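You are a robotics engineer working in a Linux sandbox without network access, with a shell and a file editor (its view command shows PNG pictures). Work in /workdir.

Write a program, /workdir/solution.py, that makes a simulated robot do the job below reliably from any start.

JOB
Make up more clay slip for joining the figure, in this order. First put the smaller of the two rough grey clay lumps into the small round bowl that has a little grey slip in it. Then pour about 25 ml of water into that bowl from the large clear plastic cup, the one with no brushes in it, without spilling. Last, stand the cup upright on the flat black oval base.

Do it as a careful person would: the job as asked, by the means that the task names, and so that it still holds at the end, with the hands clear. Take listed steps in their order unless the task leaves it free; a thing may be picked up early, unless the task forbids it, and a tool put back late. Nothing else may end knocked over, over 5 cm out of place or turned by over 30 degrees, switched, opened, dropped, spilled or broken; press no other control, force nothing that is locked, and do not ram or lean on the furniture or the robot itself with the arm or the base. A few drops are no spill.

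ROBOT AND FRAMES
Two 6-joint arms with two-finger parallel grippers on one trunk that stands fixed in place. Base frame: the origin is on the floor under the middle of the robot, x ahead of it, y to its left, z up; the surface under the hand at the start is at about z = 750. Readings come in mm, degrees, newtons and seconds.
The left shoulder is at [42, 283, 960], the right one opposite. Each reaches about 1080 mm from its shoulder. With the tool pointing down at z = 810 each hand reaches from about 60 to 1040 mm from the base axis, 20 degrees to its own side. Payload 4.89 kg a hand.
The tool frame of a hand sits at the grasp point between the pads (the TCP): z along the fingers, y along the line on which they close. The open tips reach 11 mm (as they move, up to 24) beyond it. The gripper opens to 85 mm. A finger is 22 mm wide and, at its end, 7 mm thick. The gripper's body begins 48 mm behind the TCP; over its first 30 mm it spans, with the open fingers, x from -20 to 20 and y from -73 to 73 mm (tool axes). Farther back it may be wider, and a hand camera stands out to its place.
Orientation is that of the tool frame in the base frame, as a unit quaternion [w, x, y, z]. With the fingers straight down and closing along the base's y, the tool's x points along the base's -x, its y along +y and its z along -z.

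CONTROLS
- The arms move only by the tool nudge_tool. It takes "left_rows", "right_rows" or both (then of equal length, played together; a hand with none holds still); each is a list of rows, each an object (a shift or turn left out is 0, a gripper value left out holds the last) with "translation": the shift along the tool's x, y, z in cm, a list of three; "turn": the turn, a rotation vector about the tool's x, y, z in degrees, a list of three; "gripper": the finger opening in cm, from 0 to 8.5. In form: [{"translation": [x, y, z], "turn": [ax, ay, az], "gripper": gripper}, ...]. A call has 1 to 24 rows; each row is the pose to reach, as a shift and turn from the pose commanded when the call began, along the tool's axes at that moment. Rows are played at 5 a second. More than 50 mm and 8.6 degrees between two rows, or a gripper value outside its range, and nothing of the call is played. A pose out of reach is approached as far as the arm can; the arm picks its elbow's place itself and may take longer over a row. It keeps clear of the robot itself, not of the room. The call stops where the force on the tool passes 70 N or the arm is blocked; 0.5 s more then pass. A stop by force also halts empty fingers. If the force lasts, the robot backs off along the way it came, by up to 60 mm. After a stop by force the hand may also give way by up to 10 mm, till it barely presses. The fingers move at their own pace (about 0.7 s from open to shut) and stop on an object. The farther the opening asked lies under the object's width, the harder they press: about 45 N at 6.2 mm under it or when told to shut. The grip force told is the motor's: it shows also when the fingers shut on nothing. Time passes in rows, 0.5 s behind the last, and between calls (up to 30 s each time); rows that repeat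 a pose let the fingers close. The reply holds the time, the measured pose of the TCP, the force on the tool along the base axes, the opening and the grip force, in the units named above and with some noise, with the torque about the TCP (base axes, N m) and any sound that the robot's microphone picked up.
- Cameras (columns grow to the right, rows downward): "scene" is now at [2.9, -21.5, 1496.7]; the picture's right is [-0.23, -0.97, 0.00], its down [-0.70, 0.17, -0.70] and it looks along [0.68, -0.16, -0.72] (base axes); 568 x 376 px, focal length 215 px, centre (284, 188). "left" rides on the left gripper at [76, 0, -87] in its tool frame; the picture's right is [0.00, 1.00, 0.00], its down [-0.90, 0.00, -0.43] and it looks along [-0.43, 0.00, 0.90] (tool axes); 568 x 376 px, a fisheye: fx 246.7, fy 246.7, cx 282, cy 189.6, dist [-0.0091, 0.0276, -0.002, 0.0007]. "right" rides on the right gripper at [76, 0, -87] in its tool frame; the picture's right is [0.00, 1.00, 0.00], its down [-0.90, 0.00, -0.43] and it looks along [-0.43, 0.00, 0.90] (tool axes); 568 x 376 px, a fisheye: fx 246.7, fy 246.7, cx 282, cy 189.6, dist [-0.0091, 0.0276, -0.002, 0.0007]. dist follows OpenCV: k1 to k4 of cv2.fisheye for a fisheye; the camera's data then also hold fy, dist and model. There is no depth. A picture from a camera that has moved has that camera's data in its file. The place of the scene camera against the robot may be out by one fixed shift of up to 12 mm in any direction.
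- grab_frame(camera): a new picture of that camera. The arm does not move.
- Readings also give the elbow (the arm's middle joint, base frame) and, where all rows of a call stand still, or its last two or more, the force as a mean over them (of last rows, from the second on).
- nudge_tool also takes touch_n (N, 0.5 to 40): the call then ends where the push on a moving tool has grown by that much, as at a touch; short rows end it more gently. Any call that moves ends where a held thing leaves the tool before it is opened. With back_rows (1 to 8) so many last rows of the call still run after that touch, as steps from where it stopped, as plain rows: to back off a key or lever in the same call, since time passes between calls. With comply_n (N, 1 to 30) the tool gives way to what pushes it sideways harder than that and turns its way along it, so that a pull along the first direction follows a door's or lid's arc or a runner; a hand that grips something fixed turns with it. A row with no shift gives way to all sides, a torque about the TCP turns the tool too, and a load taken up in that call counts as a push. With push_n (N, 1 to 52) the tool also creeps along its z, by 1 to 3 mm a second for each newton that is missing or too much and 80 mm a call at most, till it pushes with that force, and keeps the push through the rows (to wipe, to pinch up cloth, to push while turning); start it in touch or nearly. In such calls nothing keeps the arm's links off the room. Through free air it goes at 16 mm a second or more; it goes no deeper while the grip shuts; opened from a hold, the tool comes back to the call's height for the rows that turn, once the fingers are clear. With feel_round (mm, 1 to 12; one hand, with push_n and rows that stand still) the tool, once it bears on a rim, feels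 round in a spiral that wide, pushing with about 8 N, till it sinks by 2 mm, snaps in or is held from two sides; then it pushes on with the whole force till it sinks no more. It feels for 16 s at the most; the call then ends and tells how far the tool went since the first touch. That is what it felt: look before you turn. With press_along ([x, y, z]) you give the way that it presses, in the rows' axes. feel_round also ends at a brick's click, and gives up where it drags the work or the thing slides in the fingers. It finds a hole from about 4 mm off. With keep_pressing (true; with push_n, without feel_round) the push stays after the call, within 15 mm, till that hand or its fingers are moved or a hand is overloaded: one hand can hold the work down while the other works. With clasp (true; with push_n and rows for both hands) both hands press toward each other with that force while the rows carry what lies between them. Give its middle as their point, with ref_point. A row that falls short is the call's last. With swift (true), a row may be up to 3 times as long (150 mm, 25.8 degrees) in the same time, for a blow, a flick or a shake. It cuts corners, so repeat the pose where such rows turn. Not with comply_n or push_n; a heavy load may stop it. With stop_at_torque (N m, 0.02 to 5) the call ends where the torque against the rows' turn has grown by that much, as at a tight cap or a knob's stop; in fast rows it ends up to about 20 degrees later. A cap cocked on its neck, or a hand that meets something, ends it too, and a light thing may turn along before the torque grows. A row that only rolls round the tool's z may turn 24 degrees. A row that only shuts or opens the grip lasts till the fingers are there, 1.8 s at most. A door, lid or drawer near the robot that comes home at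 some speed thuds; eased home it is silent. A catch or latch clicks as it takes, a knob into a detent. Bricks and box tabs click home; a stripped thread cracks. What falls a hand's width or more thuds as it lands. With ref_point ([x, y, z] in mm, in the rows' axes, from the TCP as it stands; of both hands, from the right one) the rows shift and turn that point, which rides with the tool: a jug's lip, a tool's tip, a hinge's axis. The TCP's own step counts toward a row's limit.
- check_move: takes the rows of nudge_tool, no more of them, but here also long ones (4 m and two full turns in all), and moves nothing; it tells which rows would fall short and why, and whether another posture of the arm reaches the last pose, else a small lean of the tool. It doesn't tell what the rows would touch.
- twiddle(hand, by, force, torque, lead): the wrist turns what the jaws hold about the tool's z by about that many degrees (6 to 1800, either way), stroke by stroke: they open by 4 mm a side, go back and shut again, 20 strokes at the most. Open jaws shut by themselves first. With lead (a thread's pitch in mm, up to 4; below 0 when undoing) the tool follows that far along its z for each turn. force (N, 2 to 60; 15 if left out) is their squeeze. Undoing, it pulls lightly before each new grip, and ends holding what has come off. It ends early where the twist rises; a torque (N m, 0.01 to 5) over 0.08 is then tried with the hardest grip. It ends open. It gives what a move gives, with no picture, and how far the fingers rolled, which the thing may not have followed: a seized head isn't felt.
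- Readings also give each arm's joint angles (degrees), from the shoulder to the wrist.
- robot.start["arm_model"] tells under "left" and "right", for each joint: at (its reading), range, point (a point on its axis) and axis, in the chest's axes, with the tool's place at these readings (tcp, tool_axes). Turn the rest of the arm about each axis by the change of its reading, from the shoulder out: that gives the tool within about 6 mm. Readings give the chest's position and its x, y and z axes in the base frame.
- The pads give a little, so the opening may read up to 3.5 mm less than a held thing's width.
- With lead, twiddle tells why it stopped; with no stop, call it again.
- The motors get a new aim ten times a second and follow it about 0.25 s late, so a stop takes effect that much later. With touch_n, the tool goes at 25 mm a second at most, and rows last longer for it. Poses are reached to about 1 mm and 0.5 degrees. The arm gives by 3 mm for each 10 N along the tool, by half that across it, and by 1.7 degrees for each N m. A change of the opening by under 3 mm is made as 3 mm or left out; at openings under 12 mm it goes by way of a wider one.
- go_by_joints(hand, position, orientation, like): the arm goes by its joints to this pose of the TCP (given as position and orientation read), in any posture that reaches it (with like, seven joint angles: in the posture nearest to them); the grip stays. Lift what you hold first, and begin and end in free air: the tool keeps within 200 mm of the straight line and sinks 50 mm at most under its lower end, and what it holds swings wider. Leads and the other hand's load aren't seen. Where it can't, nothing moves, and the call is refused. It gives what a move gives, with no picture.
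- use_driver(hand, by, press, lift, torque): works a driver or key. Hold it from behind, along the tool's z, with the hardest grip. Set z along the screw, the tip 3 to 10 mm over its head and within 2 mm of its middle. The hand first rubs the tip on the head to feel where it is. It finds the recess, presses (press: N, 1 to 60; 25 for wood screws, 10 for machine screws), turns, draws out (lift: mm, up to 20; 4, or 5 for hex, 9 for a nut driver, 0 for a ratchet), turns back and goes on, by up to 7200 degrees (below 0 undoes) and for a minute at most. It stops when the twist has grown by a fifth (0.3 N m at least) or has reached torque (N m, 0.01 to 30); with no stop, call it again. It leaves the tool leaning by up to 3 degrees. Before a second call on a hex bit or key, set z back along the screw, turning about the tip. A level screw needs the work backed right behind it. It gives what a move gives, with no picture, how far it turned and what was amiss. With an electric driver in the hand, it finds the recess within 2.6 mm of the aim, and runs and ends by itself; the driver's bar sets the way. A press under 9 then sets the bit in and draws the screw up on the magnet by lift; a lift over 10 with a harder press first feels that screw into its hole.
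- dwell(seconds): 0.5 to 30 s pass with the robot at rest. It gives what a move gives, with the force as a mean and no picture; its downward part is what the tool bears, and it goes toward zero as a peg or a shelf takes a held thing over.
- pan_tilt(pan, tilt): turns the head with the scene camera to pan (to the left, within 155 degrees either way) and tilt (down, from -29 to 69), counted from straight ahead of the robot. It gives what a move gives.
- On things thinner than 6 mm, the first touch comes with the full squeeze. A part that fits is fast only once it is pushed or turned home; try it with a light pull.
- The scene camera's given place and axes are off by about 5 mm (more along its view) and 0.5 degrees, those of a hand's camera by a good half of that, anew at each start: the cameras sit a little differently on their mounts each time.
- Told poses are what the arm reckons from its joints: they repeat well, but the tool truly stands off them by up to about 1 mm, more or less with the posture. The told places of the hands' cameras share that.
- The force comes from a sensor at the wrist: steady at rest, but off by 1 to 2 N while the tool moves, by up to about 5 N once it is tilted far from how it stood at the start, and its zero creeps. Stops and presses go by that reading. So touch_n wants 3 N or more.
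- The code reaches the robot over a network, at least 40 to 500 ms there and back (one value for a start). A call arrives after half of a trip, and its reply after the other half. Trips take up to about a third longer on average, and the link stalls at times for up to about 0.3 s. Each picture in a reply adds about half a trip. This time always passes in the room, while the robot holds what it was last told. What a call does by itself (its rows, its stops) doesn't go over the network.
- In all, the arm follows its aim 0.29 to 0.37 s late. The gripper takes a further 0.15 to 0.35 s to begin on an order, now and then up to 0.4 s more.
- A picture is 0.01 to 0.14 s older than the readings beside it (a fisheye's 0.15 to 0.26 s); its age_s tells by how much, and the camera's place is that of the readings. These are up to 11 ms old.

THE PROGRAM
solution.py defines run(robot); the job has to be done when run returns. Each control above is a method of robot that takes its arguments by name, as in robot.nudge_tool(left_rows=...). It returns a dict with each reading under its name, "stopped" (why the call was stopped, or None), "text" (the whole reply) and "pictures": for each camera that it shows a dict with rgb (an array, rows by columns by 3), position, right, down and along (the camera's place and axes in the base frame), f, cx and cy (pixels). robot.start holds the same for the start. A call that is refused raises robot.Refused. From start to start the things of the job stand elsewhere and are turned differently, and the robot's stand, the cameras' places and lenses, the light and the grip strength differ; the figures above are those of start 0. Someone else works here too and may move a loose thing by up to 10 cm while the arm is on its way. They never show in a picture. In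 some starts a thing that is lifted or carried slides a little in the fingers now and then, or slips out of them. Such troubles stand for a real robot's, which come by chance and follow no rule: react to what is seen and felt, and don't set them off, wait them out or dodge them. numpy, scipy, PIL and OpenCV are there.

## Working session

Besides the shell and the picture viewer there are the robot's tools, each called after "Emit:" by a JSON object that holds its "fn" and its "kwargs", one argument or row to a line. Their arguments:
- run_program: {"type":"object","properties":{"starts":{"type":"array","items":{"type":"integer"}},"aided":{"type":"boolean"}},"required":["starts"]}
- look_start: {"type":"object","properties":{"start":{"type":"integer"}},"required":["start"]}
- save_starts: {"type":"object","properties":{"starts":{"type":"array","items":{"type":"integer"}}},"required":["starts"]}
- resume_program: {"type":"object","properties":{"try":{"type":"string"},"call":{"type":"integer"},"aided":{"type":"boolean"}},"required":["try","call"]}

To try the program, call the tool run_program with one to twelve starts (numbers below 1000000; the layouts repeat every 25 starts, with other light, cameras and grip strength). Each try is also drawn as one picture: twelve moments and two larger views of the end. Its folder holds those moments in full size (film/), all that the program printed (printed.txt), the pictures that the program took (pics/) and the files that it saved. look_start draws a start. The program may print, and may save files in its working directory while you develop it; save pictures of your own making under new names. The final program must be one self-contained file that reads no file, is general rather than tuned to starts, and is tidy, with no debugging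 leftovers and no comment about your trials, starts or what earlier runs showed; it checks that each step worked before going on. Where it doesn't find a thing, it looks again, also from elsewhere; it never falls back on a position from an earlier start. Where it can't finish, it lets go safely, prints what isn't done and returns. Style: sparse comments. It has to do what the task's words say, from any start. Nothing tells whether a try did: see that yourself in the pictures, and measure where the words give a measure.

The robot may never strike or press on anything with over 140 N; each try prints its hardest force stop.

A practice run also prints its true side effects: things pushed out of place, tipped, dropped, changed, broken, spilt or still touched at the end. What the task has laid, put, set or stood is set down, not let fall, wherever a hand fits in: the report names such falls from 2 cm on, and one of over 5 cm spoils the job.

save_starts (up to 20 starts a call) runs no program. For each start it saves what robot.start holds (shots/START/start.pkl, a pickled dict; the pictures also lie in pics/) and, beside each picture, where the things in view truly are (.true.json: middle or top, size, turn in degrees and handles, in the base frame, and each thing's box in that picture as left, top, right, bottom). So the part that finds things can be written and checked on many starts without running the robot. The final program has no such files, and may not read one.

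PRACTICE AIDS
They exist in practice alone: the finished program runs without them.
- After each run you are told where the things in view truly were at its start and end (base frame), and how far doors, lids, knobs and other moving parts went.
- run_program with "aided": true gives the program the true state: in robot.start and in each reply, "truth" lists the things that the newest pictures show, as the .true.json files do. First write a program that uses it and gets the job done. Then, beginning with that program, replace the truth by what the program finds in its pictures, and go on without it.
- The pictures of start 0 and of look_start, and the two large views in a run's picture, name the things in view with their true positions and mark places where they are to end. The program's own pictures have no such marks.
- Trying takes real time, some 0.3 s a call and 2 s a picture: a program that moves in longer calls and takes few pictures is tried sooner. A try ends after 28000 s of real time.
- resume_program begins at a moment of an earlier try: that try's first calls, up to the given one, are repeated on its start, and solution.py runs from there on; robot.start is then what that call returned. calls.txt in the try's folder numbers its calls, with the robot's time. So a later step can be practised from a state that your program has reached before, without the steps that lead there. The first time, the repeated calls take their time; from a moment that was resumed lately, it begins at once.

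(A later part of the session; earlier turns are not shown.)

```bash
cd /workdir; cat src/10_base.py src/20_room.py
```

```text
"""Make up clay slip: small lump into the bowl, 25 ml of water onto it, cup onto the oval base."""
import itertools
from collections import namedtuple

import cv2
import numpy as np
from scipy import ndimage
from scipy.optimize import least_squares
from scipy.spatial import cKDTree
from scipy.spatial.transform import Rotation

TABLE = 750.0
UP = np.array([0.0, 0.0, 1.0])
HANDS = ("left", "right")
CAMERA = np.array([76.0, 0.0, -87.0])
OPEN = 85.0


class Halt(Exception):
    """The job cannot go on."""


def norm(v):
    return np.linalg.norm(v, axis=-1)


def unit(v):
    return v / (norm(v)[..., None] + 1e-12)


def spin(rotvec):
    return Rotation.from_rotvec(rotvec, degrees=True).as_matrix()


def heading(azimuth):
    a = np.radians(azimuth)
    return np.stack([np.cos(a), np.sin(a), 0 * a], -1)


def bearing(v):
    return np.degrees(np.arctan2(v[1], v[0]))


def at_height(p, z):
    return np.array([p[0], p[1], z], float)


def circle(centre, radius, count):
    return centre + radius * heading(np.arange(count) * 360.0 / count)


def pointing(azimuth, pitch):
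    """Tool axes for fingers that dip by pitch, with the camera on top."""
    z = heading(azimuth) * np.cos(np.radians(pitch)) - UP * np.sin(np.radians(pitch))
    y = heading(azimuth - 90.0)
    return np.column_stack([np.cross(y, z), y, z])


def downward(azimuth):
    """Tool axes for fingers straight down, with the camera looking toward azimuth."""
    return pointing(azimuth + 180.0, 90.0)


def path_through(poses, step=25.0, turn=5.0):
    """Positions and axes along straight legs through the poses, the first one included."""
    P, R = [poses[0][0]], [poses[0][1]]
    for (p0, r0), (p1, r1) in zip(poses, poses[1:]):
        w = Rotation.from_matrix(r1 @ r0.T).as_rotvec(degrees=True)
        count = max(1, int(np.ceil(max(norm(p1 - p0) / step, norm(w) / turn))))
        share = np.arange(1, count + 1)[:, None] / count
        P.extend(p0 + share * (p1 - p0))
        R.extend(spin(share * w) @ r0)
    return np.array(P), np.array(R)


# ---------------------------------------------------------------- pictures

def sample(image, uv):
    uv = uv.astype(np.float32)
    flat = uv.reshape(-1, uv.shape[-2], 2)
    out = cv2.remap(image, flat[..., 0], flat[..., 1], cv2.INTER_LINEAR)
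    return out.reshape(uv.shape[:-1] + image.shape[2:])


def blur(image, sigma):
    return cv2.GaussianBlur(image, (0, 0), sigma)


class View:
    """A picture with its camera. mount is the camera's own correction, shared by its pictures."""

    def __init__(self, picture, mount, centres, radii):
        self.rgb = np.asarray(picture["rgb"]).astype(np.float32)
        self.told_place = np.array(picture["position"], float)
        self.told_axes = np.column_stack([picture[k] for k in ("right", "down", "along")])
        self.focal = np.array([picture["f"], picture.get("fy", picture["f"])], float)
        self.centre = np.array([picture["cx"], picture["cy"]], float)
        self.dist = picture["dist"] if picture.get("model") == "fisheye" else None
        self.mount = mount
        self.free = self.uncovered(centres, radii)

    def pose(self, mount=None):
        mount = self.mount if mount is None else mount
        return self.told_place + self.told_axes @ mount[:3], self.told_axes @ spin(mount[3:])

    @property
    def place(self):
        return self.pose()[0]

    @property
    def light(self):
        return np.log(self.rgb.mean(2) + 12)

    @property
    def blue(self):
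        log = np.log(self.rgb + 12)
        return (log[..., 1] + log[..., 2]) / 2 - log[..., 0]

    def bend(self, angle):
        return angle * np.polyval([*self.dist[::-1], 1.0], angle * angle)

    def project(self, points):
        place, axes = self.pose()
        d = (points - place) @ axes
        if self.dist is None:
            scale = 1 / np.maximum(d[..., 2], 1e-3)
        else:
            r = np.hypot(d[..., 0], d[..., 1]) + 1e-9
            scale = self.bend(np.arctan2(r, d[..., 2])) / r
        return np.clip(self.centre + self.focal * d[..., :2] * scale[..., None], -9999, 9999)

    def rays(self, uv):
        """Unit rays in the camera's own axes."""
        xy = (uv - self.centre) / self.focal
        r = norm(xy) + 1e-9
        grid = np.linspace(0, 1.7, 400)
        angle = np.arctan(r) if self.dist is None else np.interp(r, self.bend(grid), grid)
        return np.concatenate([xy * (np.sin(angle) / r)[..., None], np.cos(angle)[..., None]], -1)

    def uncovered(self, centres, radii):
        """1 where the picture shows neither the robot nor the lens's dark corners."""
        h, w = self.rgb.shape[:2]
        rays = self.rays(np.stack(np.meshgrid(np.arange(1.5, w, 4), np.arange(1.5, h, 4)), -1))
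        d = (centres - self.told_place) @ self.told_axes
        outside = norm(d) > radii + 8
        d, radii = d[outside], radii[outside]
        hidden = (rays @ d.T > np.sqrt(norm(d) ** 2 - radii ** 2)).any(-1)
        if self.dist is not None:
            hidden |= rays[..., 2] < np.cos(np.radians(62))
        return cv2.resize((~hidden).astype(np.float32), (w, h), interpolation=cv2.INTER_NEAREST)

    def unmasked(self):
        """The same picture, for what lies in front of the fingers."""
        self.free = self.uncovered(np.zeros((0, 3)), np.zeros(0))
        return self

    def lay(self, image, points):
        """The image's values at these points of the room, and whether they are in sight."""
        uv = self.project(points)
        return sample(image, uv), sample(self.free, uv) > 0.99


def level_grid(centre, z, half, cell):
    steps = np.arange(-half, half + cell / 2, cell)
    x, y = np.meshgrid(centre[0] + steps, centre[1] + steps)
    return np.stack([x, y, np.full_like(x, z)], -1)


# ---------------------------------------------------------------- the room, from stereo

def match_features(a, b):
    """Rays (in each camera's axes) of the features that two pictures share."""
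    for view in (a, b):
        if not hasattr(view, "features"):
            grey = view.rgb.mean(2).astype(np.uint8)
            spots, marks = cv2.SIFT_create(1800, contrastThreshold=0.015).detectAndCompute(
                grey, cv2.erode(view.free, np.ones((7, 7))).astype(np.uint8))
            view.features = view.rays(np.array([s.pt for s in spots]).reshape(-1, 2) - 0.25), marks
    if min(len(a.features[0]), len(b.features[0])) < 2:
        return a, b, np.zeros((0, 3)), np.zeros((0, 3))
    found = cv2.BFMatcher().knnMatch(a.features[1], b.features[1], k=2)
    index = np.array([(m.queryIdx, m.trainIdx) for m, n in found if m.distance < 0.78 * n.distance],
                     int).reshape(-1, 2)
    rays = a.features[0][index[:, 0]], b.features[0][index[:, 1]]
    keep = np.abs(ray_miss((a, b, *rays))) < 2.0
    return a, b, rays[0][keep], rays[1][keep]


def ray_miss(pair, mount=None):
    """Degrees by which matched rays miss one another."""
    (pa, ra), (pb, rb) = pair[0].pose(mount), pair[1].pose(mount)
    da, db, line = pair[2] @ ra.T, pair[3] @ rb.T, unit(pb - pa)
    na, nb = np.cross(line, da), np.cross(line, db)
    return np.degrees((na * db).sum(-1) / (np.hypot(norm(na), norm(nb)) + 1e-9))


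def meeting_points(pair, mount=None):
    (pa, ra), (pb, rb) = pair[0].pose(mount), pair[1].pose(mount)
    da, db = pair[2] @ ra.T, pair[3] @ rb.T
    n = np.cross(da, db)
    along = (np.cross(pb - pa, db) * n).sum(-1) / (norm(n) ** 2 + 1e-12)
    return pa + da * along[:, None], (norm(n) > 0.06) & (along > 120)


def triangulate(pair):
    points, good = meeting_points(pair)
    return points[good & (np.abs(ray_miss(pair)) < 0.4)]


def calibrate(mount, pairs):
    """Corrects a hand camera's mount so that the rays of its pictures meet, and on the table top."""
    pairs = [p for p in pairs if len(p[2]) >= 20]
    if len(pairs) < 3:
        return

    def misses(x, on_table):
        soft = [0.15 * np.arcsinh(ray_miss(p, x) / 0.15) for p in pairs]
        heights = [np.mean(meeting_points(p, x)[0][:, 2]) - TABLE for p in on_table]
        return np.concatenate([np.tanh(s / 0.2) * 8 / np.sqrt(len(s)) for s in soft]
                              + [np.arcsinh(heights), x[:3] / 2.5, x[3:] / 0.3])

    on_table = []
    for _ in range(2):
        mount[:] = least_squares(misses, mount, x_scale=[1, 1, 1, 0.1, 0.1, 0.1], max_nfev=25,
                                 args=(on_table,)).x
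        on_table = []
        for pair in pairs:
            z = meeting_points(pair)[0][:, 2]
            low = np.abs(z - TABLE) < 10
            if low.sum() >= 25:
                level = np.abs(z - np.median(z[low])) < 3
                on_table.append((*pair[:2], pair[2][level], pair[3][level]))


def find_walls(points):
    """Upright planes with nothing behind them, as (normal toward the robot, offset)."""
    points = points[np.unique(np.round(points / 30), axis=0, return_index=True)[1]]
    rest = points[(np.abs(points[:, 2] - TABLE) > 20) & (points[:, 2] > 150)]
    walls, rng = [], np.random.default_rng(0)
    while len(rest) >= 12 and len(walls) < 3:
        a, b = rest[rng.integers(len(rest), size=(2, 2500))]
        normals = unit(np.cross(a - b, UP))
        normals *= -np.sign((normals * a).sum(1))[:, None]
        offsets = (normals * a).sum(1)
        near = np.abs(rest @ normals.T - offsets) < 8
        votes = near.sum(0) - 2 * (points @ normals.T - offsets < -25).sum(0)
        votes[(near & (rest[:, 2:] > TABLE + 100)).sum(0) < 4] = 0
        votes[norm((a - b)[:, :2]) < 150] = 0
        if votes.max() < 9:
            break
        on = rest[near[:, votes.argmax()]]
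        middle = at_height(on.mean(0), 0)
        normal = np.append(np.linalg.svd(on[:, :2] - middle[:2], full_matrices=False)[2][1], 0)
        normal *= -np.sign(normal @ middle)
        walls.append((normal, normal @ middle))
        rest = rest[(rest - middle) @ normal > 45]
    return walls


def stereo_points(a, b):
    """Dense points above the table from two pictures that look down on it."""
    cell, half, shifts = 1.6, 480, 112
    pa, pb = a.place, b.place
    span = norm(pb - pa)
    ex = (pb - pa) / span
    ez = unit(ex * ex[2] - UP)
    depth = (pa[2] - TABLE + 25) / -ez[2]
    u, v = np.meshgrid(np.arange(-half - shifts * cell, half, cell) + span / 2,
                       np.arange(-half, half, cell))
    plane = pa + depth * ez + u[..., None] * ex + v[..., None] * np.cross(ez, ex)
    images, seen = [], []
    for view in (a, b):
        light = view.light
        detail = light - blur(light, 5)
        detail /= np.sqrt(blur(detail * detail, 5)) + 0.025
        image, free = view.lay(np.clip(128 + 45 * detail, 0, 255).astype(np.uint8), plane)
        images.append(image)
        seen.append(ndimage.binary_erosion(free, iterations=3))
    matcher = cv2.StereoSGBM_create(0, shifts, 5, P1=300, P2=2400, disp12MaxDiff=1, preFilterCap=63,
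                                    uniquenessRatio=12, speckleWindowSize=50, speckleRange=1,
                                    mode=cv2.STEREO_SGBM_MODE_HH)
    shift = matcher.compute(*images) / 16.0
    rows, columns = np.nonzero((shift > 1) & seen[0])
    shift = shift[rows, columns]
    both = seen[1][rows, np.maximum(columns - shift.astype(int), 0)]
    return (pa + (plane[rows, columns] - pa) * (span / (span + shift * cell))[:, None])[both]


def clouds_from(views):
    return [stereo_points(a, b) for a, b in itertools.combinations(views, 2)
            if a.mount is b.mount and 85 < norm(a.place - b.place) < 200]


class Room:
    """What stands on the table, as a map of heights, and the walls."""
    CELL = 5.0

    def __init__(self):
        self.walls = []
        self.heights = None

    def add(self, centre, clouds):
        """Takes in what at least three of these clouds agree on."""
        shape = (300, 300, 52)
        if self.heights is None:
            self.corner, self.heights = at_height(centre - 750, TABLE), np.full(shape[:2], TABLE)
        votes = np.zeros(shape, np.uint8)
        for cloud in clouds:
            index = np.round((cloud - self.corner) / self.CELL).astype(int)
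            index = index[((index >= 0) & (index < shape)).all(1)]
            filled = np.zeros(shape, np.uint8)
            filled[tuple(index.T)] = 1
            votes += ndimage.maximum_filter(filled, (1, 1, 3))
        solid = votes >= 3
        labels, _ = ndimage.label(solid, np.ones((3, 3, 3)))
        solid &= (np.bincount(labels.ravel()) >= 14)[labels]
        top = (solid * np.arange(shape[2])).max(2)
        self.heights, self.field = np.maximum(self.heights, TABLE + self.CELL * (top - 1)), None

    def ground(self, points):
        index = np.moveaxis((points - self.corner)[..., :2] / self.CELL, -1, 0)
        return ndimage.map_coordinates(ndimage.maximum_filter(self.heights, 3), index, order=0, cval=TABLE)

    def mark(self, centre, radius, z):
        """Sets a round patch of the map to this height."""
        cells = np.indices(self.heights.shape).transpose(1, 2, 0) * self.CELL + self.corner[:2]
        self.heights[norm(cells - centre[:2]) < radius] = z
        self.field = None

    def clearance(self, points):
        gap = points[..., 2] - TABLE
        for normal, offset in self.walls:
            gap = np.minimum(gap, points @ normal - offset - 12)
        if self.heights is not None:
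            if self.field is None:
                empty = self.heights[..., None] < TABLE + self.CELL * np.arange(60) - 1
                self.field = ndimage.distance_transform_edt(empty, self.CELL).astype(np.float32)
            index = np.moveaxis((points - self.corner) / self.CELL, -1, 0)
            gap = np.minimum(gap, ndimage.map_coordinates(self.field, index, order=1, cval=999.0))
        return gap
```

```bash
cd /workdir; cat src/30_arm.py src/40_find.py
```

```text
# ---------------------------------------------------------------- the arms

def tip_reach(width):
    return np.interp(width, [0, 20, 40, 55, 70, 85], [24.5, 24.1, 22.4, 19.7, 16.4, 11.0])


def hand_balls(width):
    """Balls (x, y, z, radius) that cover the hand, in the tool's axes."""
    tip, half = tip_reach(width), width / 2
    finger = [(6, half + 3, tip - 6, 7), (-6, half + 3, tip - 6, 7), (0, half + 5, tip - 20, 13),
              (0, half + 11, tip - 38, 17), (0, 23 + 0.8 * half, tip - 56, 22),
              (0, 27 + 0.6 * half, -68, 24), (0, 16, -74, 29), (-43, 8, -88, 13), (-42, 7, -106, 13)]
    body = [(0, 0, -105, 40), (0, 0, -135, 41), (82, 0, -100, 24), (54, 0, -114, 15)]
    return np.array(finger + [(x, -y, z, r) for x, y, z, r in finger] + body, float)


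class Arm:
    """Kinematics of one arm. The left one is worked out as the mirror image of the right."""
    UPPER, FORE, SIDE, WRIST, TOOL = 425.0, 392.0, 134.0, 100.0, 242.0

    def __init__(self, model, hand, chest):
        self.mirror = np.array([1.0, 1.0 if hand == "right" else -1.0, 1.0])
        self.base = np.array(model["point"][0]) + chest
        self.low, self.high = np.array(model["range"])[[0, 1, 3, 4, 5, 6]].T

    def solve(self, P, R, flipped):
        """Joint angles for these poses; a flipped wrist rides above a level hand."""
        w = (P - self.base - self.TOOL * R[..., 2]) * self.mirror
        q1 = np.arctan2(w[:, 1], w[:, 0]) - np.arcsin(np.minimum(self.SIDE / norm(w[:, :2]), 1))
        c, s = np.cos(q1), np.sin(q1)
        (wu, _, wz), (zu, zv, zz), (xu, xv, xz) = (
            (c * v[:, 0] + s * v[:, 1], c * v[:, 1] - s * v[:, 0], v[:, 2])
            for v in (w, R[..., 2] * self.mirror, R[..., 0] * self.mirror))
        sign = -1.0 if flipped else 1.0
        q5 = sign * np.arccos(np.clip(zv, -1, 1))
        a = np.arctan2(-sign * zu, -sign * zz)
        u, z = wu - self.WRIST * np.cos(a), wz + self.WRIST * np.sin(a)
        bend = (u * u + z * z - self.UPPER ** 2 - self.FORE ** 2) / (2 * self.UPPER * self.FORE)
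        q3 = np.arccos(np.clip(bend, -1, 1))
        q2 = np.arctan2(u, z) - np.arctan2(self.FORE * np.sin(q3), self.UPPER + self.FORE * np.cos(q3))
        q4 = (q2 + q3 - a + 1.33) % (2 * np.pi) - 1.33
        q6 = np.arctan2(np.sin(q5) * xv + np.cos(q5) * (np.sin(a) * xu + np.cos(a) * xz),
                        np.sin(a) * xz - np.cos(a) * xu)
        return np.degrees(np.stack([q1, q2, q3, q4, q5, q6], -1))

    def slack(self, Q):
        """Degrees left to the nearest joint limit or singular posture."""
        limits = np.minimum(Q - self.low, self.high - Q).min(-1)
        return np.min([limits - 4, Q[:, 2] - 16, 72 - np.abs(np.abs(Q[:, 4]) - 90)], 0)

    def balls(self, Q, tool):
        """Centres (pose, ball, 3) and radii of balls that cover the arm and the tool's balls."""
        q1, q2, q3, q4, q5, q6 = np.radians(Q).T[..., None]
        out, side = heading(Q[:, 0]), heading(Q[:, 0] + 90)
        a = q2 + q3 - q4
        elbow = self.UPPER * (np.sin(q2) * out + np.cos(q2) * UP)
        wrist = elbow + self.FORE * (np.sin(q2 + q3) * out + np.cos(q2 + q3) * UP)
        e, g = np.cos(a) * out - np.sin(a) * UP, np.sin(a) * out + np.cos(a) * UP
        z = np.cos(q5) * side - np.sin(q5) * g
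        x = np.sin(q6) * (np.sin(q5) * side + np.cos(q5) * g) - np.cos(q6) * e
        knee = wrist + self.SIDE * side
        hub = knee + self.WRIST * e
        links = [(0 * out - 130 * UP, 0 * out, 66, 3), (70 * side, 145 * side, 66, 2),
                 (138 * side, elbow + 138 * side, 58, 8), (elbow + 160 * side, elbow + 15 * side, 63, 4),
                 (elbow + 7 * side, wrist + 7 * side, 46, 9), (wrist - 14 * side, knee, 44, 5),
                 (knee - 16 * e, hub, 43, 4), (hub - 16 * z, hub + 80 * z, 43, 4)]
        centres = np.stack([p + t * (q - p) for p, q, _, n in links for t in np.linspace(0, 1, n)], 1)
        radii = np.array([r for _, _, r, n in links for _ in range(n)], float)
        x, z = x * self.mirror, z * self.mirror
        axes = np.stack([x, np.cross(z, x), z], 1)
        held = (hub * self.mirror + self.TOOL * z)[:, None] + tool[:, :3] @ axes
        return (np.concatenate([centres * self.mirror, held], 1) + self.base,
                np.concatenate([radii, tool[:, 3]]))

    def own_gap(self, centres, radii):
        """Clearance of the wrist and hand from the arm's own links and from the trunk."""
        def gap(a, b):
            d = norm(centres[:, a, None] - centres[:, None, b]) - radii[a, None] - radii[None, b]
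            return d.min((1, 2))

        outer = centres[:, 26:] - at_height([15, 0], self.base[2] - 190)
        deck = norm(np.maximum(np.abs(outer) - [145, 560, 27], 0))
        mast = norm(outer[..., :2] + [115, 0]) - 30
        return np.min([gap(slice(0, 13), slice(29, None)), gap(slice(17, 28), slice(39, None)),
                       (np.minimum(deck, mast) - radii[26:]).min(1)], 0)


class Rig:
    """Moves the arms clear of the room and of each other, and takes pictures."""

    def __init__(self, robot):
        self.robot, self.state, self.room = robot, robot.start, Room()
        chest = np.array(self.state["chest position"])
        self.arms = {h: Arm(robot.start["arm_model"][h], h, chest) for h in HANDS}
        self.mounts = {camera: np.zeros(6) for camera in HANDS + ("scene",)}
        self.load = {h: np.zeros((0, 4)) for h in HANDS}

    def pose(self, hand):
        w, x, y, z = self.state[hand + "_orientation"]
        return np.array(self.state[hand + "_position"]), Rotation.from_quat([x, y, z, w]).as_matrix()

    def joints(self, hand):
        return np.array(self.state[hand + "_joint angles"])[[0, 1, 3, 4, 5, 6]]

    def flipped(self, hand):
        return self.joints(hand)[4] < 0

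    def width(self, hand):
        return self.state[hand + "_gripper_width"]

    def squeeze(self, hand):
        return self.state[hand + "_grasp_force"]

    def tool(self, hand):
        return np.vstack([hand_balls(self.width(hand)), self.load[hand]])

    def body(self, hand):
        centres, radii = self.arms[hand].balls(self.joints(hand)[None], self.tool(hand))
        return centres[0], radii

    def view(self, camera, picture):
        (left, left_radii), (right, right_radii) = self.body("left"), self.body("right")
        return View(picture, self.mounts[camera], np.vstack([left, right]), np.append(left_radii, right_radii))

    def look(self, camera):
        return self.view(camera, self.robot.grab_frame(camera=camera)["pictures"][camera])

    def gaps(self, hand, Q, tool=None):
        """The least clearance (mm) at each of these postures."""
        arm = self.arms[hand]
        centres, radii = arm.balls(Q, self.tool(hand) if tool is None else tool)
        room = (self.room.clearance(centres[:, 7:]) - radii[7:]).min(1)
        return np.minimum(room, arm.own_gap(centres, radii))

    def margins(self, hand, P, R, flipped, tool=None):
        """The clearance along a path; below zero also where the arm cannot follow it."""
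        Q = self.arms[hand].solve(P, R, flipped)
        slack = self.arms[hand].slack(Q)
        slack[1:][np.abs(np.diff(Q, axis=0)).max(1) > 90] = -99
        return np.minimum(self.gaps(hand, Q, tool), np.where(slack < 0, slack - 50, 15 + 2 * slack))

    def distance(self, hand, Q, others):
        """The least gap between this arm, in any of these postures, and other balls."""
        centres, radii = self.arms[hand].balls(Q, self.tool(hand))
        tree = cKDTree(np.reshape(others[0], (-1, 3)))
        far, index = tree.query(centres, k=6)
        return (far - others[1][index % len(others[1])] - radii[:, None]).min()

    def play(self, hand, P, R, width=None, settle=1, **options):
        """Plays these poses as rows. Returns why the arm stopped early, or None."""
        poses = list(zip(P, R)) + [(P[-1], R[-1])] * settle
        for first in range(0, len(poses), 24):
            p0, r0 = self.pose(hand)
            rows = [{"translation": ((p - p0) @ r0 / 10).tolist(),
                     "turn": Rotation.from_matrix(r0.T @ r).as_rotvec(degrees=True).tolist()}
                    for p, r in poses[first:first + 24]]
            if width is not None:
                rows[0]["gripper"] = float(width) / 10
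            self.state = self.robot.nudge_tool(**{hand + "_rows": rows}, **options)
            if self.state["stopped"]:
                return self.state["stopped"]
            (p, r), (p0, r0) = poses[first + len(rows) - 1], self.pose(hand)
            if norm(p - p0) > 8 or Rotation.from_matrix(r0.T @ r).magnitude() > np.radians(3):
                print("SHORT", hand, p - p0, self.state["text"][-400:])  # dbg
                return "it fell short"
        return None

    def move(self, hand, P, R, **options):
        self.make_way(hand, self.arms[hand].solve(np.array(P), np.array(R), self.flipped(hand)))
        return self.play(hand, P, R, **options)

    def slide(self, hand, p, r=None, step=12.0, turn=3.0, **options):
        """A short straight move that has been checked beforehand."""
        now = self.pose(hand)
        P, R = path_through([now, (p, now[1] if r is None else r)], step, turn)
        return self.move(hand, P[1:], R[1:], **options)

    def grip(self, hand, width):
        p, r = self.pose(hand)
        if self.play(hand, [p], [r], width, settle=4):
            self.wait(1.0)

    def holding(self, hand):
        for _ in range(2):
            if self.squeeze(hand) < 0.8:
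                self.wait(0.7)
        return self.squeeze(hand) >= 0.8

    def wait(self, seconds):
        self.state = self.robot.dwell(seconds=seconds)

    def route(self, hand, p, r):
        """Poses that lead to (p, r) in the present wrist posture, or None."""
        p0, r0 = self.pose(hand)
        base, flipped = self.arms[hand].base, self.flipped(hand)
        half_turn = spin(Rotation.from_matrix(r @ r0.T).as_rotvec(degrees=True) / 2) @ r0
        middle = (p0 + p) / 2
        outward = unit(at_height(middle - base, 0))
        routes = [[]]
        for z in (0, TABLE + 170, TABLE + 230, TABLE + 330):
            z = max(z, p0[2], p[2])
            up, over = (at_height(p0, z), r0), (at_height(p, z), r)
            routes.append([up, over])
            routes += [[up, (at_height(middle + outward * shift, z), turned), over]
                       for turned in (half_turn, spin(UP * 180) @ half_turn) for shift in (0, -120, 120)]
        best, most = None, 0
        for via in routes:
            poses = [(p0, r0)] + via + [(p, r)]
            P, R = path_through(poses, 15)
            margins = self.margins(hand, P, R, flipped)
            # Close quarters are accepted only near the two ends.
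            need = np.min([np.full(len(P), 25.0), margins[0] - 3 + 0.15 * norm(P - p0),
                           margins[-1] - 3 + 0.15 * norm(P - p)], 0)
            if margins[-1] > -3 and (margins >= need).all():
                return poses
            if margins[1:].min() > most:
                best, most = poses, margins[1:].min()
        return best

    def make_way(self, hand, Q):
        """Draws the other arm back if it is near where this one is going."""
        other = HANDS[1 - HANDS.index(hand)]
        arm, flipped = self.arms[other], self.flipped(other)
        swept, here = self.arms[hand].balls(Q, self.tool(hand)), self.body(hand)
        now = self.distance(other, self.joints(other)[None], swept)
        if now > 45:
            return
        spots = []
        for angle, reach, z in itertools.product((20, 0, -20, -40, -60), (300, 420), (340, 480)):
            direction = heading(angle) * arm.mirror
            p = at_height(arm.base + reach * direction, TABLE + z)
            r = pointing(bearing(direction), 30) if flipped else downward(bearing(direction))
            if self.margins(other, p[None], r[None], flipped)[0] > 25:
                gap = self.distance(other, arm.solve(p[None], r[None], flipped), swept)
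                spots.append((min(gap, 260) - 0.01 * z + 0.1 * angle, p, r))
        least = min(15, self.distance(other, self.joints(other)[None], here) - 2)
        for gap, p, r in sorted(spots, key=lambda spot: -spot[0]):
            poses = self.route(other, p, r) if gap > now + 5 else None
            if poses is not None:
                P, R = path_through(poses, 35, 7)
                if self.distance(other, arm.solve(P, R, flipped), here) > least:
                    self.play(other, P[1:], R[1:])
                    break
        if self.distance(other, self.joints(other)[None], swept) < 12:
            raise Halt("the arms are in each other's way")

    def turn_wrist(self, hand, p, r, flipped):
        """Changes the wrist's posture by joints, high above (p, r)."""
        arm = self.arms[hand]
        here, axes = self.pose(hand)
        if here[2] < TABLE + 270:
            self.travel(hand, at_height(here, TABLE + 290), axes)
        for back, z in itertools.product((0, 0.2, 0.4), (290, 370)):
            goal = at_height(p + back * (arm.base - p), max(p[2], TABLE + z))
            q = arm.solve(goal[None], r[None], flipped)
            Q = np.linspace(self.joints(hand), q[0], 30)
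            if arm.slack(q)[0] > 0 and self.gaps(hand, Q).min() > 20:
                self.make_way(hand, Q)
                try:
                    self.state = self.robot.go_by_joints(
                        hand=hand, position=goal.tolist(), like=np.insert(q[0], 2, 0).tolist(),
                        orientation=np.roll(Rotation.from_matrix(r).as_quat(), 1).tolist())
                except self.robot.Refused:
                    continue
                if self.flipped(hand) == flipped and not self.state["stopped"]:
                    return
        raise Halt(f"the {hand} wrist could not be turned over")

    def travel(self, hand, p, r, flipped=None, step=35.0, turn=7.0):
        if flipped is not None and flipped != self.flipped(hand):
            self.turn_wrist(hand, p, r, flipped)
        poses = self.route(hand, p, r)
        if poses is None:
            raise Halt(f"no clear way for the {hand} arm")
        P, R = path_through(poses, step, turn)
        stopped = self.move(hand, P[1:], R[1:])
        if stopped:
            raise Halt(f"the {hand} arm did not get through: {stopped}")


# ---------------------------------------------------------------- finding things

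PLATE_RADIUS, PLATE_TOP = 139.0, TABLE + 54
BOWL_RING, BOWL_TOP, BOWL_FLOOR = 41.3, TABLE + 40, TABLE + 4
BASE_RADIUS, BASE_TOP = 49.0, TABLE + 9
CUP_RING, CUP_HEIGHT = 45.6, 108.0

Lump = namedtuple("Lump", "area middle top narrow")


def disc(radius, size):
    return (norm(np.indices((2 * size + 1,) * 2).transpose(1, 2, 0) - size) <= radius).astype(np.float32)


def find_turntable(views):
    """The middle of the big white plate on dark ground, or None."""
    cell = 8.0
    grid = level_grid([250, 0], PLATE_TOP, 1300, cell)
    inside = disc((PLATE_RADIUS - 14) / cell, 23)
    around = disc((PLATE_RADIUS + 42) / cell, 23) - disc((PLATE_RADIUS + 14) / cell, 23)
    total, weight = 0, 0
    for view in views:
        least = view.rgb.min(2)
        white = np.clip((least / np.percentile(least[view.free > 0], 98) - 0.45) / 0.3, 0, 1)
        white, seen = view.lay(white.astype(np.float32), grid)
        seen = (seen & (norm(grid - view.place) < 1500)).astype(np.float32)
        shares = [cv2.filter2D(seen, -1, k / k.sum()) for k in (inside, around)]
        means = [cv2.filter2D(white * seen, -1, k / k.sum()) / (share + 1e-3)
                 for k, share in zip((inside, around), shares)]
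        trust = np.clip(np.minimum(*shares) - 0.4, 0, 1)
        total, weight = total + trust * (means[0] - means[1]), weight + trust
    score = total / (weight + 0.1)
    best = np.unravel_index(score.argmax(), score.shape)
    return grid[best] if score[best] > 0.5 else None


def find_lumps(clouds, near, half, ground):
    """Knobs that rise from ground(points), largest first."""
    cell = 2.5
    grid = level_grid(near, 0, half, cell)
    layers = np.zeros((len(clouds),) + grid.shape[:2])
    for layer, cloud in zip(layers, clouds):
        index = np.round((cloud - grid[0, 0])[:, :2] / cell).astype(int)
        inside = ((index >= 0) & (index < len(grid))).all(1)
        np.maximum.at(layer, (index[inside, 1], index[inside, 0]), cloud[inside, 2])
    heights = np.ma.median(np.ma.masked_equal(layers, 0), 0).filled(0) * ((layers > 0).sum(0) >= 2)
    raised = ndimage.binary_closing(heights > ground(grid) + 14, iterations=2)
    labels, count = ndimage.label(ndimage.binary_opening(ndimage.binary_fill_holes(raised), disc(4, 4)))
    lumps = []
    for i in range(1, count + 1):
        points = grid[labels == i]
        narrow = np.linalg.eigh(np.cov(points[:, :2].T))[1][:, 0]
        lumps.append(Lump(len(points) * cell ** 2, points.mean(0), np.percentile(heights[labels == i], 90),
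                          bearing(narrow)))
    return sorted(lumps, key=lambda lump: -lump.area)


def ridges(image, sigma, faint):
    """Bright lines as complex numbers: strength from 0 to 1, and twice the angle of their normal."""
    image = blur(image, sigma)
    xx, yy, xy = (cv2.Sobel(image, -1, *order) * sigma ** 2 / 4 for order in ((2, 0), (0, 2), (1, 1)))
    skew = (yy - xx) / 2 - 1j * xy
    strength = np.maximum(np.abs(skew) - (xx + yy) / 2, 0) * (xx + yy < 0)
    return skew / (np.abs(skew) + 1e-9) * strength / (strength + faint)


def ring_spots(views, near, half, z, radius, shade, cell=2.0):
    """Likely middles of a bright level ring, best first."""
    grid = level_grid(near, z, half + radius, cell)
    size = int(radius / cell) + 4
    dy, dx = np.indices((2 * size + 1,) * 2) - size
    ring = np.exp(-0.5 * ((np.hypot(dx, dy) - radius / cell) / 0.8) ** 2)
    ring /= ring.sum()
    turn = 2 * np.arctan2(dy, dx)
    total, weight = 0, 0
    for view in views:
        image, seen = view.lay(shade(view), grid)
        lines = ridges(image, 1.1, 0.02) * seen
        score = (cv2.filter2D(lines.real.astype(np.float32), -1, ring * np.cos(turn))
                 + cv2.filter2D(lines.imag.astype(np.float32), -1, ring * np.sin(turn)))
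        share = cv2.filter2D(seen.astype(np.float32), -1, ring)
        trust = (share > 0.45) * np.clip(2 - norm(grid - view.place) / (190 * cell), 0, 1)
        total, weight = total + trust * score, weight + trust * share
    score = total / (weight + 0.4)
    peaks = (score == ndimage.maximum_filter(score, 11)) & (score > 0.1)
    return grid[peaks][np.argsort(-score[peaks])[:8]]


def line_response(view, image, points, reach, width):
    """How much like a bright line the image is, along the normals of closed curves."""
    uv = view.project(points)
    tangent = unit(np.roll(uv, -1, -2) - np.roll(uv, 1, -2))
    normal = tangent[..., ::-1] * [1, -1]
    offsets = np.arange(-reach - 4, reach + 4.25, 0.5)
    spots = uv[..., None, :] + offsets[:, None] * normal[..., None, :]
    seen = sample(view.free, spots) > 0.99
    profile = ndimage.gaussian_filter1d(sample(image, spots), 0.6, -2, mode="wrap")
    strength = np.maximum(-(2.2 * width) ** 2 * ndimage.gaussian_filter1d(profile, 2.2 * width, order=2), 0)
    response = strength / (strength + 0.02) * ndimage.minimum_filter1d(seen, 7)
    return uv, normal, response.reshape(-1, len(offsets)), seen[..., len(offsets) // 2].ravel()


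def fit_lines(views, shade, curves, x, spread, width=1.0):
    """Fits the parameters x of curves(x) to bright lines. Returns them and the share of line found."""
    x, rng = np.array(x, float), np.random.default_rng(0)
    for scale in (1.0, 0.25):
        steps, slopes, responses, seen = np.diag(spread) * scale, [], [], []
        for view in views:
            uv, normal, response, visible = line_response(view, shade(view), curves(x), int(30 * width), width)
            slopes.append(np.stack([((view.project(curves(x + 0.1 * d)) - uv) * normal).sum(-1).ravel() * 20
                                    for d in steps], 1))
            responses.append(response)
            seen.append(visible)
        slopes, responses, seen = np.vstack(slopes), np.vstack(responses), np.concatenate(seen)
        rows, middle = np.arange(len(slopes)), responses.shape[1] // 2
        contrast = responses - ndimage.gaussian_filter1d(responses, 8 * width)
        mean, cover = np.zeros(len(x)), np.eye(len(x))
        for soft in np.geomspace(3.5 * scale * width, 0.5, 9):
            tries = rng.multivariate_normal(mean, cover, 90 * len(x))
            at = np.clip(middle + tries @ slopes.T, 0, 2 * middle - 1)
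            table, low = ndimage.gaussian_filter1d(contrast, soft), at.astype(int)
            score = (table[rows, low] * (low + 1 - at) + table[rows, low + 1] * (at - low)).sum(1)
            best = tries[np.argsort(0.3 * (tries ** 2).sum(1) - score)[:7 * len(x)]]
            mean, cover = best[:3].mean(0), 1.3 * np.atleast_2d(np.cov(best.T)) + 0.05 * cover
        x = x + mean @ steps
    at = np.clip(np.round(middle + slopes @ mean), 0, 2 * middle).astype(int)
    return x, (contrast[rows, at] > 0.15).sum() / max(seen.sum(), 0.4 * len(seen))


def nearest_views(views, points, count=4):
    showing = [v for v in views if v.lay(v.free, points)[1].mean() > 0.45]
    return sorted(showing, key=lambda v: norm(v.place - points.mean(0)))[:count]


def find_ring(views, near, half, z, radius, shade):
    """The middle of the level ring of this size and height that shows best, or None."""
    best, most = None, 0.7
    for spot in ring_spots(views, near, half, z, radius, shade):
        close = nearest_views(views, circle(spot, radius, 24))
        if close:
            x, share = fit_lines(close, shade, lambda x: circle(x[:3], x[3], 72), [*spot, radius],
                                 [3, 3, 4 if len(close) > 1 else 0.1, 2])
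            share -= 0.08 * max(abs(x[3] - radius) - 1, 0) + 0.03 * max(abs(x[2] - z) - 3, 0)
            if share > most:
                best, most = x[:3], share
    return best


def find_bowl(views, near, half):
    return find_ring(views, near, half, BOWL_TOP, BOWL_RING, lambda v: 0.5 * v.light + v.blue)


def find_cup(views, near, half, foot=TABLE):
    return find_ring(views, near, half, foot + CUP_HEIGHT, CUP_RING, lambda v: v.light)


def find_base(views, near, half):
    """The middle of the dark oval, or None."""
    def tone(view):
        return view.blue - 0.5 * view.light

    def edges(view):
        image = blur(tone(view), 0.8)
        return 0.2 * np.hypot(cv2.Sobel(image, -1, 1, 0), cv2.Sobel(image, -1, 0, 1))

    def oval(x, scale=1.0):
        ring = circle(0, scale, 72)
        stretch = np.array([[x[2], x[3], 0], [x[3], -x[2], 0], [0, 0, 0]])
        return at_height(x, BASE_TOP - 3) + ring * BASE_RADIUS + ring @ stretch

    best, most = None, 0.7
    for spot in ring_spots(views, near, half, BASE_TOP - 3, BASE_RADIUS, edges, 4.0):
        close = nearest_views(views, circle(spot, BASE_RADIUS, 24), 3)
        if close:
            x, share = fit_lines(close, edges, oval, [*spot[:2], 0, 0], [3, 3, 3, 3])
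            step = np.hstack([v.lay(tone(v), oval(x, 0.88))[0] - v.lay(tone(v), oval(x, 1.15))[0] for v in close])
            share -= 2 * max(0.2 - np.median(step), 0) + 0.05 * abs(norm(x[2:]) - 4)
            if share > most:
                best, most = at_height(x, BASE_TOP), share
    return best


def shift_since(views, view, point, radius):
    """How far the patch round this point has shifted since the earlier views, or None if it is gone."""
    cell, reach = 1.5, 10
    grid = level_grid(point, point[2], radius + reach * cell, cell)
    inner = (slice(reach, -reach),) * 2
    earlier = nearest_views(views, circle(point, radius, 12), 8)
    if not earlier:
        return None
    old = max(earlier, key=lambda v: unit(v.place - point) @ unit(view.place - point))
    before, now = (blur(v.lay(v.light, grid)[0], 1.2) for v in (old, view))
    match = cv2.matchTemplate(now, before[inner], cv2.TM_CCOEFF_NORMED)
    row, column = np.unravel_index(match.argmax(), match.shape)
    print("match", match.max(), column - reach, row - reach)  # dbg
    return np.array([column - reach, row - reach, 0]) * cell if match.max() > 0.6 else None


def roughness(view, point, radius):
    grid = level_grid(point, point[2], radius, 1.0)
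    image = view.lay(view.light, grid)[0]
    return (blur(image, 1) - blur(image, 4))[norm(grid - point) < radius].std()
```

```bash
cd /workdir; cat src/45_cup.py; sed -n 1,260p src/50_job.py
```

```text
# ---------------------------------------------------------------- the cup and its water

def cup_radius(h):
    return 30.0 + 0.137 * h


def cavity_radius(h):
    return cup_radius(h) - 1.8


def cavity():
    """Points (mm, from the middle of the foot) that fill the cup, and the millilitres of each."""
    h, share, angle = np.meshgrid(np.linspace(3.6, CUP_HEIGHT - 0.6, 80), np.sqrt(np.arange(0.5, 24) / 24),
                                  np.arange(48) * 7.5, indexing="ij")
    angle = angle + 2.9 * np.arange(24)[:, None]
    points = heading(angle) * (share * cavity_radius(h))[..., None] + UP * h[..., None]
    volumes = np.pi * cavity_radius(h) ** 2 * (h[1, 0, 0] - h[0, 0, 0]) / 24 / 48 / 1000
    return points.reshape(-1, 3), volumes.ravel()


CAVITY, CELL_VOLUMES = cavity()


def volume_below(up, level):
    """Millilitres under a surface, given its normal in the cup's axes and its height over the foot."""
    return CELL_VOLUMES @ np.clip((level - CAVITY @ up) / 1.3 + 0.5, 0, 1)


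def capacity(tilt):
    a = np.radians(tilt)
    return volume_below(np.array([-np.sin(a), 0, np.cos(a)]),
                        CUP_HEIGHT * np.cos(a) - cavity_radius(CUP_HEIGHT) * np.sin(a))


def tilt_holding(volume):
    tilts = np.arange(96, 10, -1.0)
    return np.interp(volume, [capacity(t) for t in tilts], tilts)


def cup_balls():
    wall = [(*p, 7) for h in (6, 38, 72, 104) for p in circle(UP * h, cup_radius(h) - 5.5, 10)]
    return np.array(wall + [(0, 0, 33, 33), (0, 0, 70, 38)])


CUP_RINGS = np.array([circle(UP * CUP_HEIGHT, CUP_RING, 120), circle(UP * 86.8, 41.9, 120)])


def fit_cup(view, foot, axes, spread, rings=CUP_RINGS, standing=False):
    """The cup's pose from its two rings in a close picture, and the share of them found."""
    pivot = foot + 75 * axes[:, 2]

    def pose(x):
        turned = spin(axes @ [x[3], x[4], 0]) @ axes
        return pivot + x[:3] - 75 * turned[:, 2], turned

    def curves(x):
        foot, axes = pose(x)
        return foot + rings * [1 + x[5] / 45, 1 - x[5] / 45, 1] @ axes.T

    spreads = [spread, spread, 0.3, 0.05, 0.05, 0.05] if standing else [spread] * 5 + [0.4]
    x, share = fit_lines([view], lambda v: v.light, curves, np.zeros(6), spreads,
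                         np.clip(220 / norm(view.place - pivot), 1, 2))
    return *pose(x), share


def rings_as_seen(view, foot, axes):
    """Where the rings appear to lie, in the axes of a cup whose pose is known."""
    seeming = fit_cup(view, *fit_cup(view, foot, axes, 1.5)[:2], 1.0)
    if seeming[2] < 0.75 or norm(seeming[0] - foot) > 7:
        return CUP_RINGS
    return (seeming[0] + CUP_RINGS @ seeming[1].T - foot) @ axes


def water_line(foot, axes, levels):
    """For each level over the foot, the points where the water meets the wall."""
    up, ring = axes[2], circle(0, 1.0, 120)
    slope = cavity_radius(1) - cavity_radius(0)
    h = (levels[:, None] - cavity_radius(0) * ring @ up) / (up[2] + slope * ring @ up)
    return foot + (ring * cavity_radius(h)[..., None] + UP * h[..., None]) @ axes.T, h


def read_water(view, foot, axes):
    """Millilitres in the cup by the water's bluish edge, seen through the mouth, and how clear it is."""
    levels = np.arange(-25, 95, 0.2)
    points, h = water_line(foot, axes, levels)
    eye, local = (view.place - foot) @ axes, (points - foot) @ axes
    mouth = local + (eye - local) * ((CUP_HEIGHT - h) / (eye[2] - h))[..., None]
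    seen = (norm(mouth[..., :2]) < CUP_RING - 2.5) & (h > 3) & (h < CUP_HEIGHT - 6)
    uv = view.project(points)
    normal = unit(np.roll(uv, -1, 1) - np.roll(uv, 1, 1))[..., ::-1] * [1, -1]
    image = blur(view.blue, 0.8)
    line = sample(image, uv) - np.maximum(sample(image, uv + 3 * normal), sample(image, uv - 3 * normal))
    score = (np.tanh(line / 0.03).clip(-0.2) * seen).sum(1) / (seen.sum(1) + 12)
    best = ndimage.gaussian_filter1d(score, 1.5).argmax()
    return volume_below(axes[2], levels[best]), score[best]


# ---------------------------------------------------------------- the job

WATER = 25.0
GRIP_PITCH, GRIP_HEIGHT, GRIP_SHORT = 21.0, 57.0, 5.0
WAY_OUT = ((0, 0), (22, 0), (45, 22), (45, 90), (45, 150))


class Scout:
    """Looks round with the hand cameras and keeps track of where things are."""

    def __init__(self, rig):
        self.rig, self.room = rig, rig.room
        self.views = [rig.view(camera, picture) for camera, picture in rig.robot.start["pictures"].items()]
        self.pairs = []

    def snap(self, hand):
        view = self.rig.look(hand)
        self.pairs += [match_features(old, view) for old in self.views
                       if old.mount is view.mount and 50 < norm(old.place - view.place) < 270]
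        self.views.append(view)
        return view

    def hover(self, spot, z, azimuth, hands=HANDS):
        """Brings a hand's camera over this spot, or as near as it gets. Returns the hand."""
        rig, r = self.rig, downward(azimuth)
        hands = sorted(hands, key=lambda h: norm(rig.arms[h].base - spot))
        for back, hand in itertools.product((0, 50, 100, 160, 230), hands):
            p = at_height(spot + back * unit(rig.arms[hand].base - spot), z) - r @ CAMERA
            if rig.margins(hand, p[None], r[None], False)[0] > 25:
                rig.travel(hand, p, r, False)
                return hand
        return None

    def take_in(self, views):
        """Brings the cameras' mounts, the walls and the map up to date. Returns the new clouds."""
        for hand in HANDS:
            mount = self.rig.mounts[hand]
            calibrate(mount, [pair for pair in self.pairs if pair[0].mount is mount])
        self.room.walls = find_walls(np.vstack([triangulate(pair) for pair in self.pairs]))
        clouds = clouds_from(views)
        self.room.add(self.plate, clouds)
        return clouds

    def survey(self):
        rig = self.rig
        for hand in HANDS:
            p, r = rig.pose(hand)
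            rig.travel(hand, at_height(p + [-80, 0, 0], max(p[2], TABLE + 300)), r)
            self.snap(hand)
        self.plate = find_turntable(self.views)
        for pan in (0, -45, 45, -80, 80):
            if self.plate is None:
                rig.state = rig.robot.pan_tilt(pan=pan, tilt=42)
                self.views.append(rig.look("scene"))
                self.plate = find_turntable(self.views[-1:])
        if self.plate is None:
            raise Halt("the turntable with the clay was not found")
        self.outward, first = unit(at_height(self.plate, 0)), len(self.views)
        stations = [(10, -40), (30, -170), (110, -290), (160, -150), (170, -10), (300, -70), (290, -210)]
        for side in (1, -1):
            across = side * np.cross(UP, self.outward)
            hands = [min(HANDS, key=lambda h: norm(rig.arms[h].base - self.plate - 160 * across))]
            for i, (aside, ahead) in enumerate(stations):
                hand = self.hover(self.plate + aside * across + ahead * self.outward, TABLE + 380,
                                  bearing(self.outward) + (35 if i % 2 else -35), hands)
                if hand:
                    self.snap(hand)
        self.clouds = self.take_in(self.views[first:])
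        self.plate = next(p for p in (find_turntable(self.views), self.plate) if p is not None)

    def look_round(self, spot, hands=HANDS):
        """Four pictures from above this spot."""
        hands = [min(hands, key=lambda h: norm(self.rig.arms[h].base - spot))]
        azimuth = bearing(spot - self.rig.arms[hands[0]].base)
        ahead, aside = heading(azimuth), heading(azimuth + 90)
        views = [self.snap(hands[0]) for a, b in ((-105, -55), (-105, 55), (-10, 55), (-10, -55))
                 if self.hover(spot + a * ahead + b * aside, TABLE + 350, azimuth - 0.3 * b, hands)]
        self.clouds = self.take_in(views)
        return views

    def seek(self, name, finder, near=None):
        """Finds a thing in the pictures so far or near where it was, else from other places."""
        middle = self.plate - 120 * self.outward
        found = finder(self.views, middle, 560) if near is None else finder(self.look_round(near), near, 160)
        for turn in range(0, 360, 60):
            if found is None:
                spot = middle + 280 * heading(turn) if near is None else near + 110 * heading(turn)
                found = finder(self.look_round(spot), spot, 220)
        if found is None:
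            raise Halt(f"the {name} was not found")
        return found


class Job:
    def __init__(self, robot):
        self.rig = Rig(robot)
        self.room, self.scout = self.rig.room, Scout(self.rig)
        self.hand, self.poured = None, False

    def get_bearings(self):
        scout = self.scout
        scout.survey()
        self.lump = self.smaller_lump()
        self.bowl = scout.seek("slip bowl", find_bowl)
        self.cup = scout.seek("clear cup", find_cup)
        self.base = scout.seek("oval base", find_base)
        self.room.mark(self.bowl, BOWL_RING + 12, TABLE)

    # ------------------------------------------------------------ the lump

    def smaller_lump(self):
        scout = self.scout

        def plate(points):
            return np.where(norm((points - scout.plate)[..., :2]) < PLATE_RADIUS + 5, PLATE_TOP, np.inf)

        for _ in range(3):
            lumps = [lump for lump in find_lumps(scout.clouds, scout.plate, 170, plate) if lump.area > 1100]
            if len(lumps) == 2 and lumps[1].area < 0.8 * lumps[0].area:
                self.room.mark(lumps[1].middle, 40, PLATE_TOP)
                return lumps[1]
            scout.look_round(scout.plate)
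        raise Halt("the two clay lumps were not found")

    def find_lump_again(self, near):
        """The lump is the knob of its size that the map did not have."""
        heights = self.room.heights
        for shift in (0, 0, -90, 90):
            self.scout.look_round(near + shift * self.scout.outward)
            self.room.heights, self.room.field = heights, None
            lumps = find_lumps(self.scout.clouds, near, 190, self.room.ground)
            lumps = [lump for lump in lumps if 0.5 < lump.area / self.lump.area < 1.5]
            if lumps:
                return min(lumps, key=lambda lump: abs(lump.area - self.lump.area))
        raise Halt("the small lump was not found again")

    def best_top_down(self, hand, p, azimuths, width, cost):
        """The axes among these that leave most room at p and above it, with their rating."""
        R = np.array([downward(a) for a in azimuths])
        margins = np.min([self.rig.margins(hand, np.array([p + UP * dz]), r[None], False, hand_balls(width))
                          for dz in (0, 30, 70) for r in R], 1).reshape(3, -1).min(0)
        rating = np.minimum(margins, 12) - cost
        return rating.max(), R[rating.argmax()]

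    def take_lump(self, lump):
        """Picks the lump up. Returns the hand, or None if it has not got it."""
        rig = self.rig
        p = at_height(lump.middle, max(lump.top + 3, self.room.ground(lump.middle[None])[0] + 28))
        skews = np.array([0, -12, 12, -25, 25] * 2)
        options = []
        for hand in HANDS:
            natural = bearing(p - rig.arms[hand].base)
            azimuths = lump.narrow + np.repeat([90, -90], 5) + skews
            cost = 0.1 * np.abs(skews) + 1 - np.cos(np.radians(azimuths - natural))
            take, r = self.best_top_down(hand, p, azimuths, 68, cost)
            put = self.release_pose(hand, r)[0]
            options.append((min(take, put) - norm(self.bowl - rig.arms[hand].base) / 500, hand, r))
        rating, hand, r = max(options, key=lambda option: option[0])
        print("lump", lump, [(round(o[0], 1), o[1], bearing(-o[2][:, 0])) for o in options])  # dbg
        if rating < -12:
            raise Halt("no room to take the lump and put it into the bowl")
        rig.travel(hand, p + UP * 70, r, False)
        rig.grip(hand, 70)
        shift = shift_since(self.scout.views, rig.look(hand), at_height(p, lump.top - 12), 36)
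        if shift is None or norm(shift) > 6:
            return None
        rig.slide(hand, p + UP * 30, r)
        if not rig.slide(hand, p, r, touch_n=5):
            for width in (55, 50, 45, 40, 35, 30):
                rig.grip(hand, width)
                print("grip", width, rig.width(hand), rig.squeeze(hand))  # dbg
                if rig.squeeze(hand) > 1.8:
                    rig.load[hand] = np.array([[x, 0, 15, 19] for x in (-12, 12)], float)
                    rig.slide(hand, p + UP * 30, r, step=6)
                    return hand
        self.drop_back(hand)
        return None

    def drop_back(self, hand):
        self.rig.load[hand] = np.zeros((0, 4))
        self.rig.grip(hand, 62)
        self.rig.slide(hand, self.rig.pose(hand)[0] + UP * 70)

    def release_pose(self, hand, r):
        """Rating, place and axes of the hand with its fingertips a little way inside the bowl."""
        p = at_height(self.bowl, BOWL_TOP + 7)
        turns = np.arange(-180, 180, 15)
        rating, r = self.best_top_down(hand, p, bearing(-r[:, 0]) + turns, 50, np.abs(turns) / 60)
        return rating, p, r

    def carry_lump(self, hand):
        """Carries the lump low to the bowl and lets it go there. False if it was lost on the way."""
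        rig = self.rig
        for _ in range(4):
            p0, r0 = rig.pose(hand)
            _, p, r = self.release_pose(hand, r0)
            for z in PLATE_TOP + np.array([60, 80, 110, 170]):
                P, R = path_through([(p0, r0), (at_height(p0, z), r0), (at_height(p, z), r)], 12, 5)
                if rig.margins(hand, P, R, False)[2:].min() > 6:
                    break
            stopped = rig.move(hand, P[1:], R[1:])
            print("carried", stopped, rig.width(hand), rig.squeeze(hand))  # dbg
            if not rig.holding(hand):
                return False
            if stopped:
                continue
            view = rig.look(hand)
            seen = find_bowl([view], self.bowl, 130)
            if seen is None:
                rig.slide(hand, at_height(p, z + 90) - 50 * r[:, 0], r)
                view = rig.look(hand)
                seen = find_bowl([view], self.bowl, 150)
            print("bowl", self.bowl, seen)  # dbg
            if seen is None:
                raise Halt("the bowl is no longer where it was")
            moved, self.bowl = norm((seen - self.bowl)[:2]), seen
            if moved < 6 and norm((rig.pose(hand)[0] - p)[:2]) < 5:
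                break
            self.room.mark(self.bowl, BOWL_RING + 4, TABLE)
        p = at_height(self.bowl, p[2])
        rig.slide(hand, p + UP * 32, r)
        rig.slide(hand, p, r, touch_n=4)
        if not rig.holding(hand):
            return False
        slack = rig.width(hand) + rig.squeeze(hand) / 0.6 + 2
        print("release", rig.pose(hand)[0], rig.width(hand), rig.squeeze(hand), slack)  # dbg
        rig.grip(hand, slack)
        rig.load[hand] = np.zeros((0, 4))
        rig.slide(hand, rig.pose(hand)[0] + UP * 8, step=4)
        rig.grip(hand, slack + 4)
        rig.slide(hand, rig.pose(hand)[0] + UP * 60, step=6)
        return True

    def lump_in_bowl(self, hand):
        rig = self.rig
        rig.grip(hand, OPEN)
        self.scout.hover(self.bowl - 20 * self.scout.outward, TABLE + 260, bearing(self.scout.outward), [hand])
        view = rig.look(hand)
        seen = find_bowl([view], self.bowl, 130)
        self.bowl = self.scout.seek("slip bowl", find_bowl, self.bowl) if seen is None else seen
        rough = roughness(view, at_height(self.bowl, BOWL_FLOOR + 24), 20)
        print("in bowl", self.bowl, rough)  # dbg
        return rough > 0.025

    def put_lump_in_bowl(self):
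        lump = self.lump
        for _ in range(6):
            hand, near = self.take_lump(lump), lump.middle
            if hand:
                if not self.carry_lump(hand):
                    self.drop_back(hand)
                if self.lump_in_bowl(hand):
                    self.room.mark(self.bowl, BOWL_RING + 3, BOWL_TOP)
                    return
                near = (near + self.bowl) / 2
            lump = self.find_lump_again(near)
        raise Halt("the lump could not be brought into the bowl")

    # ------------------------------------------------------------ holding the cup
```

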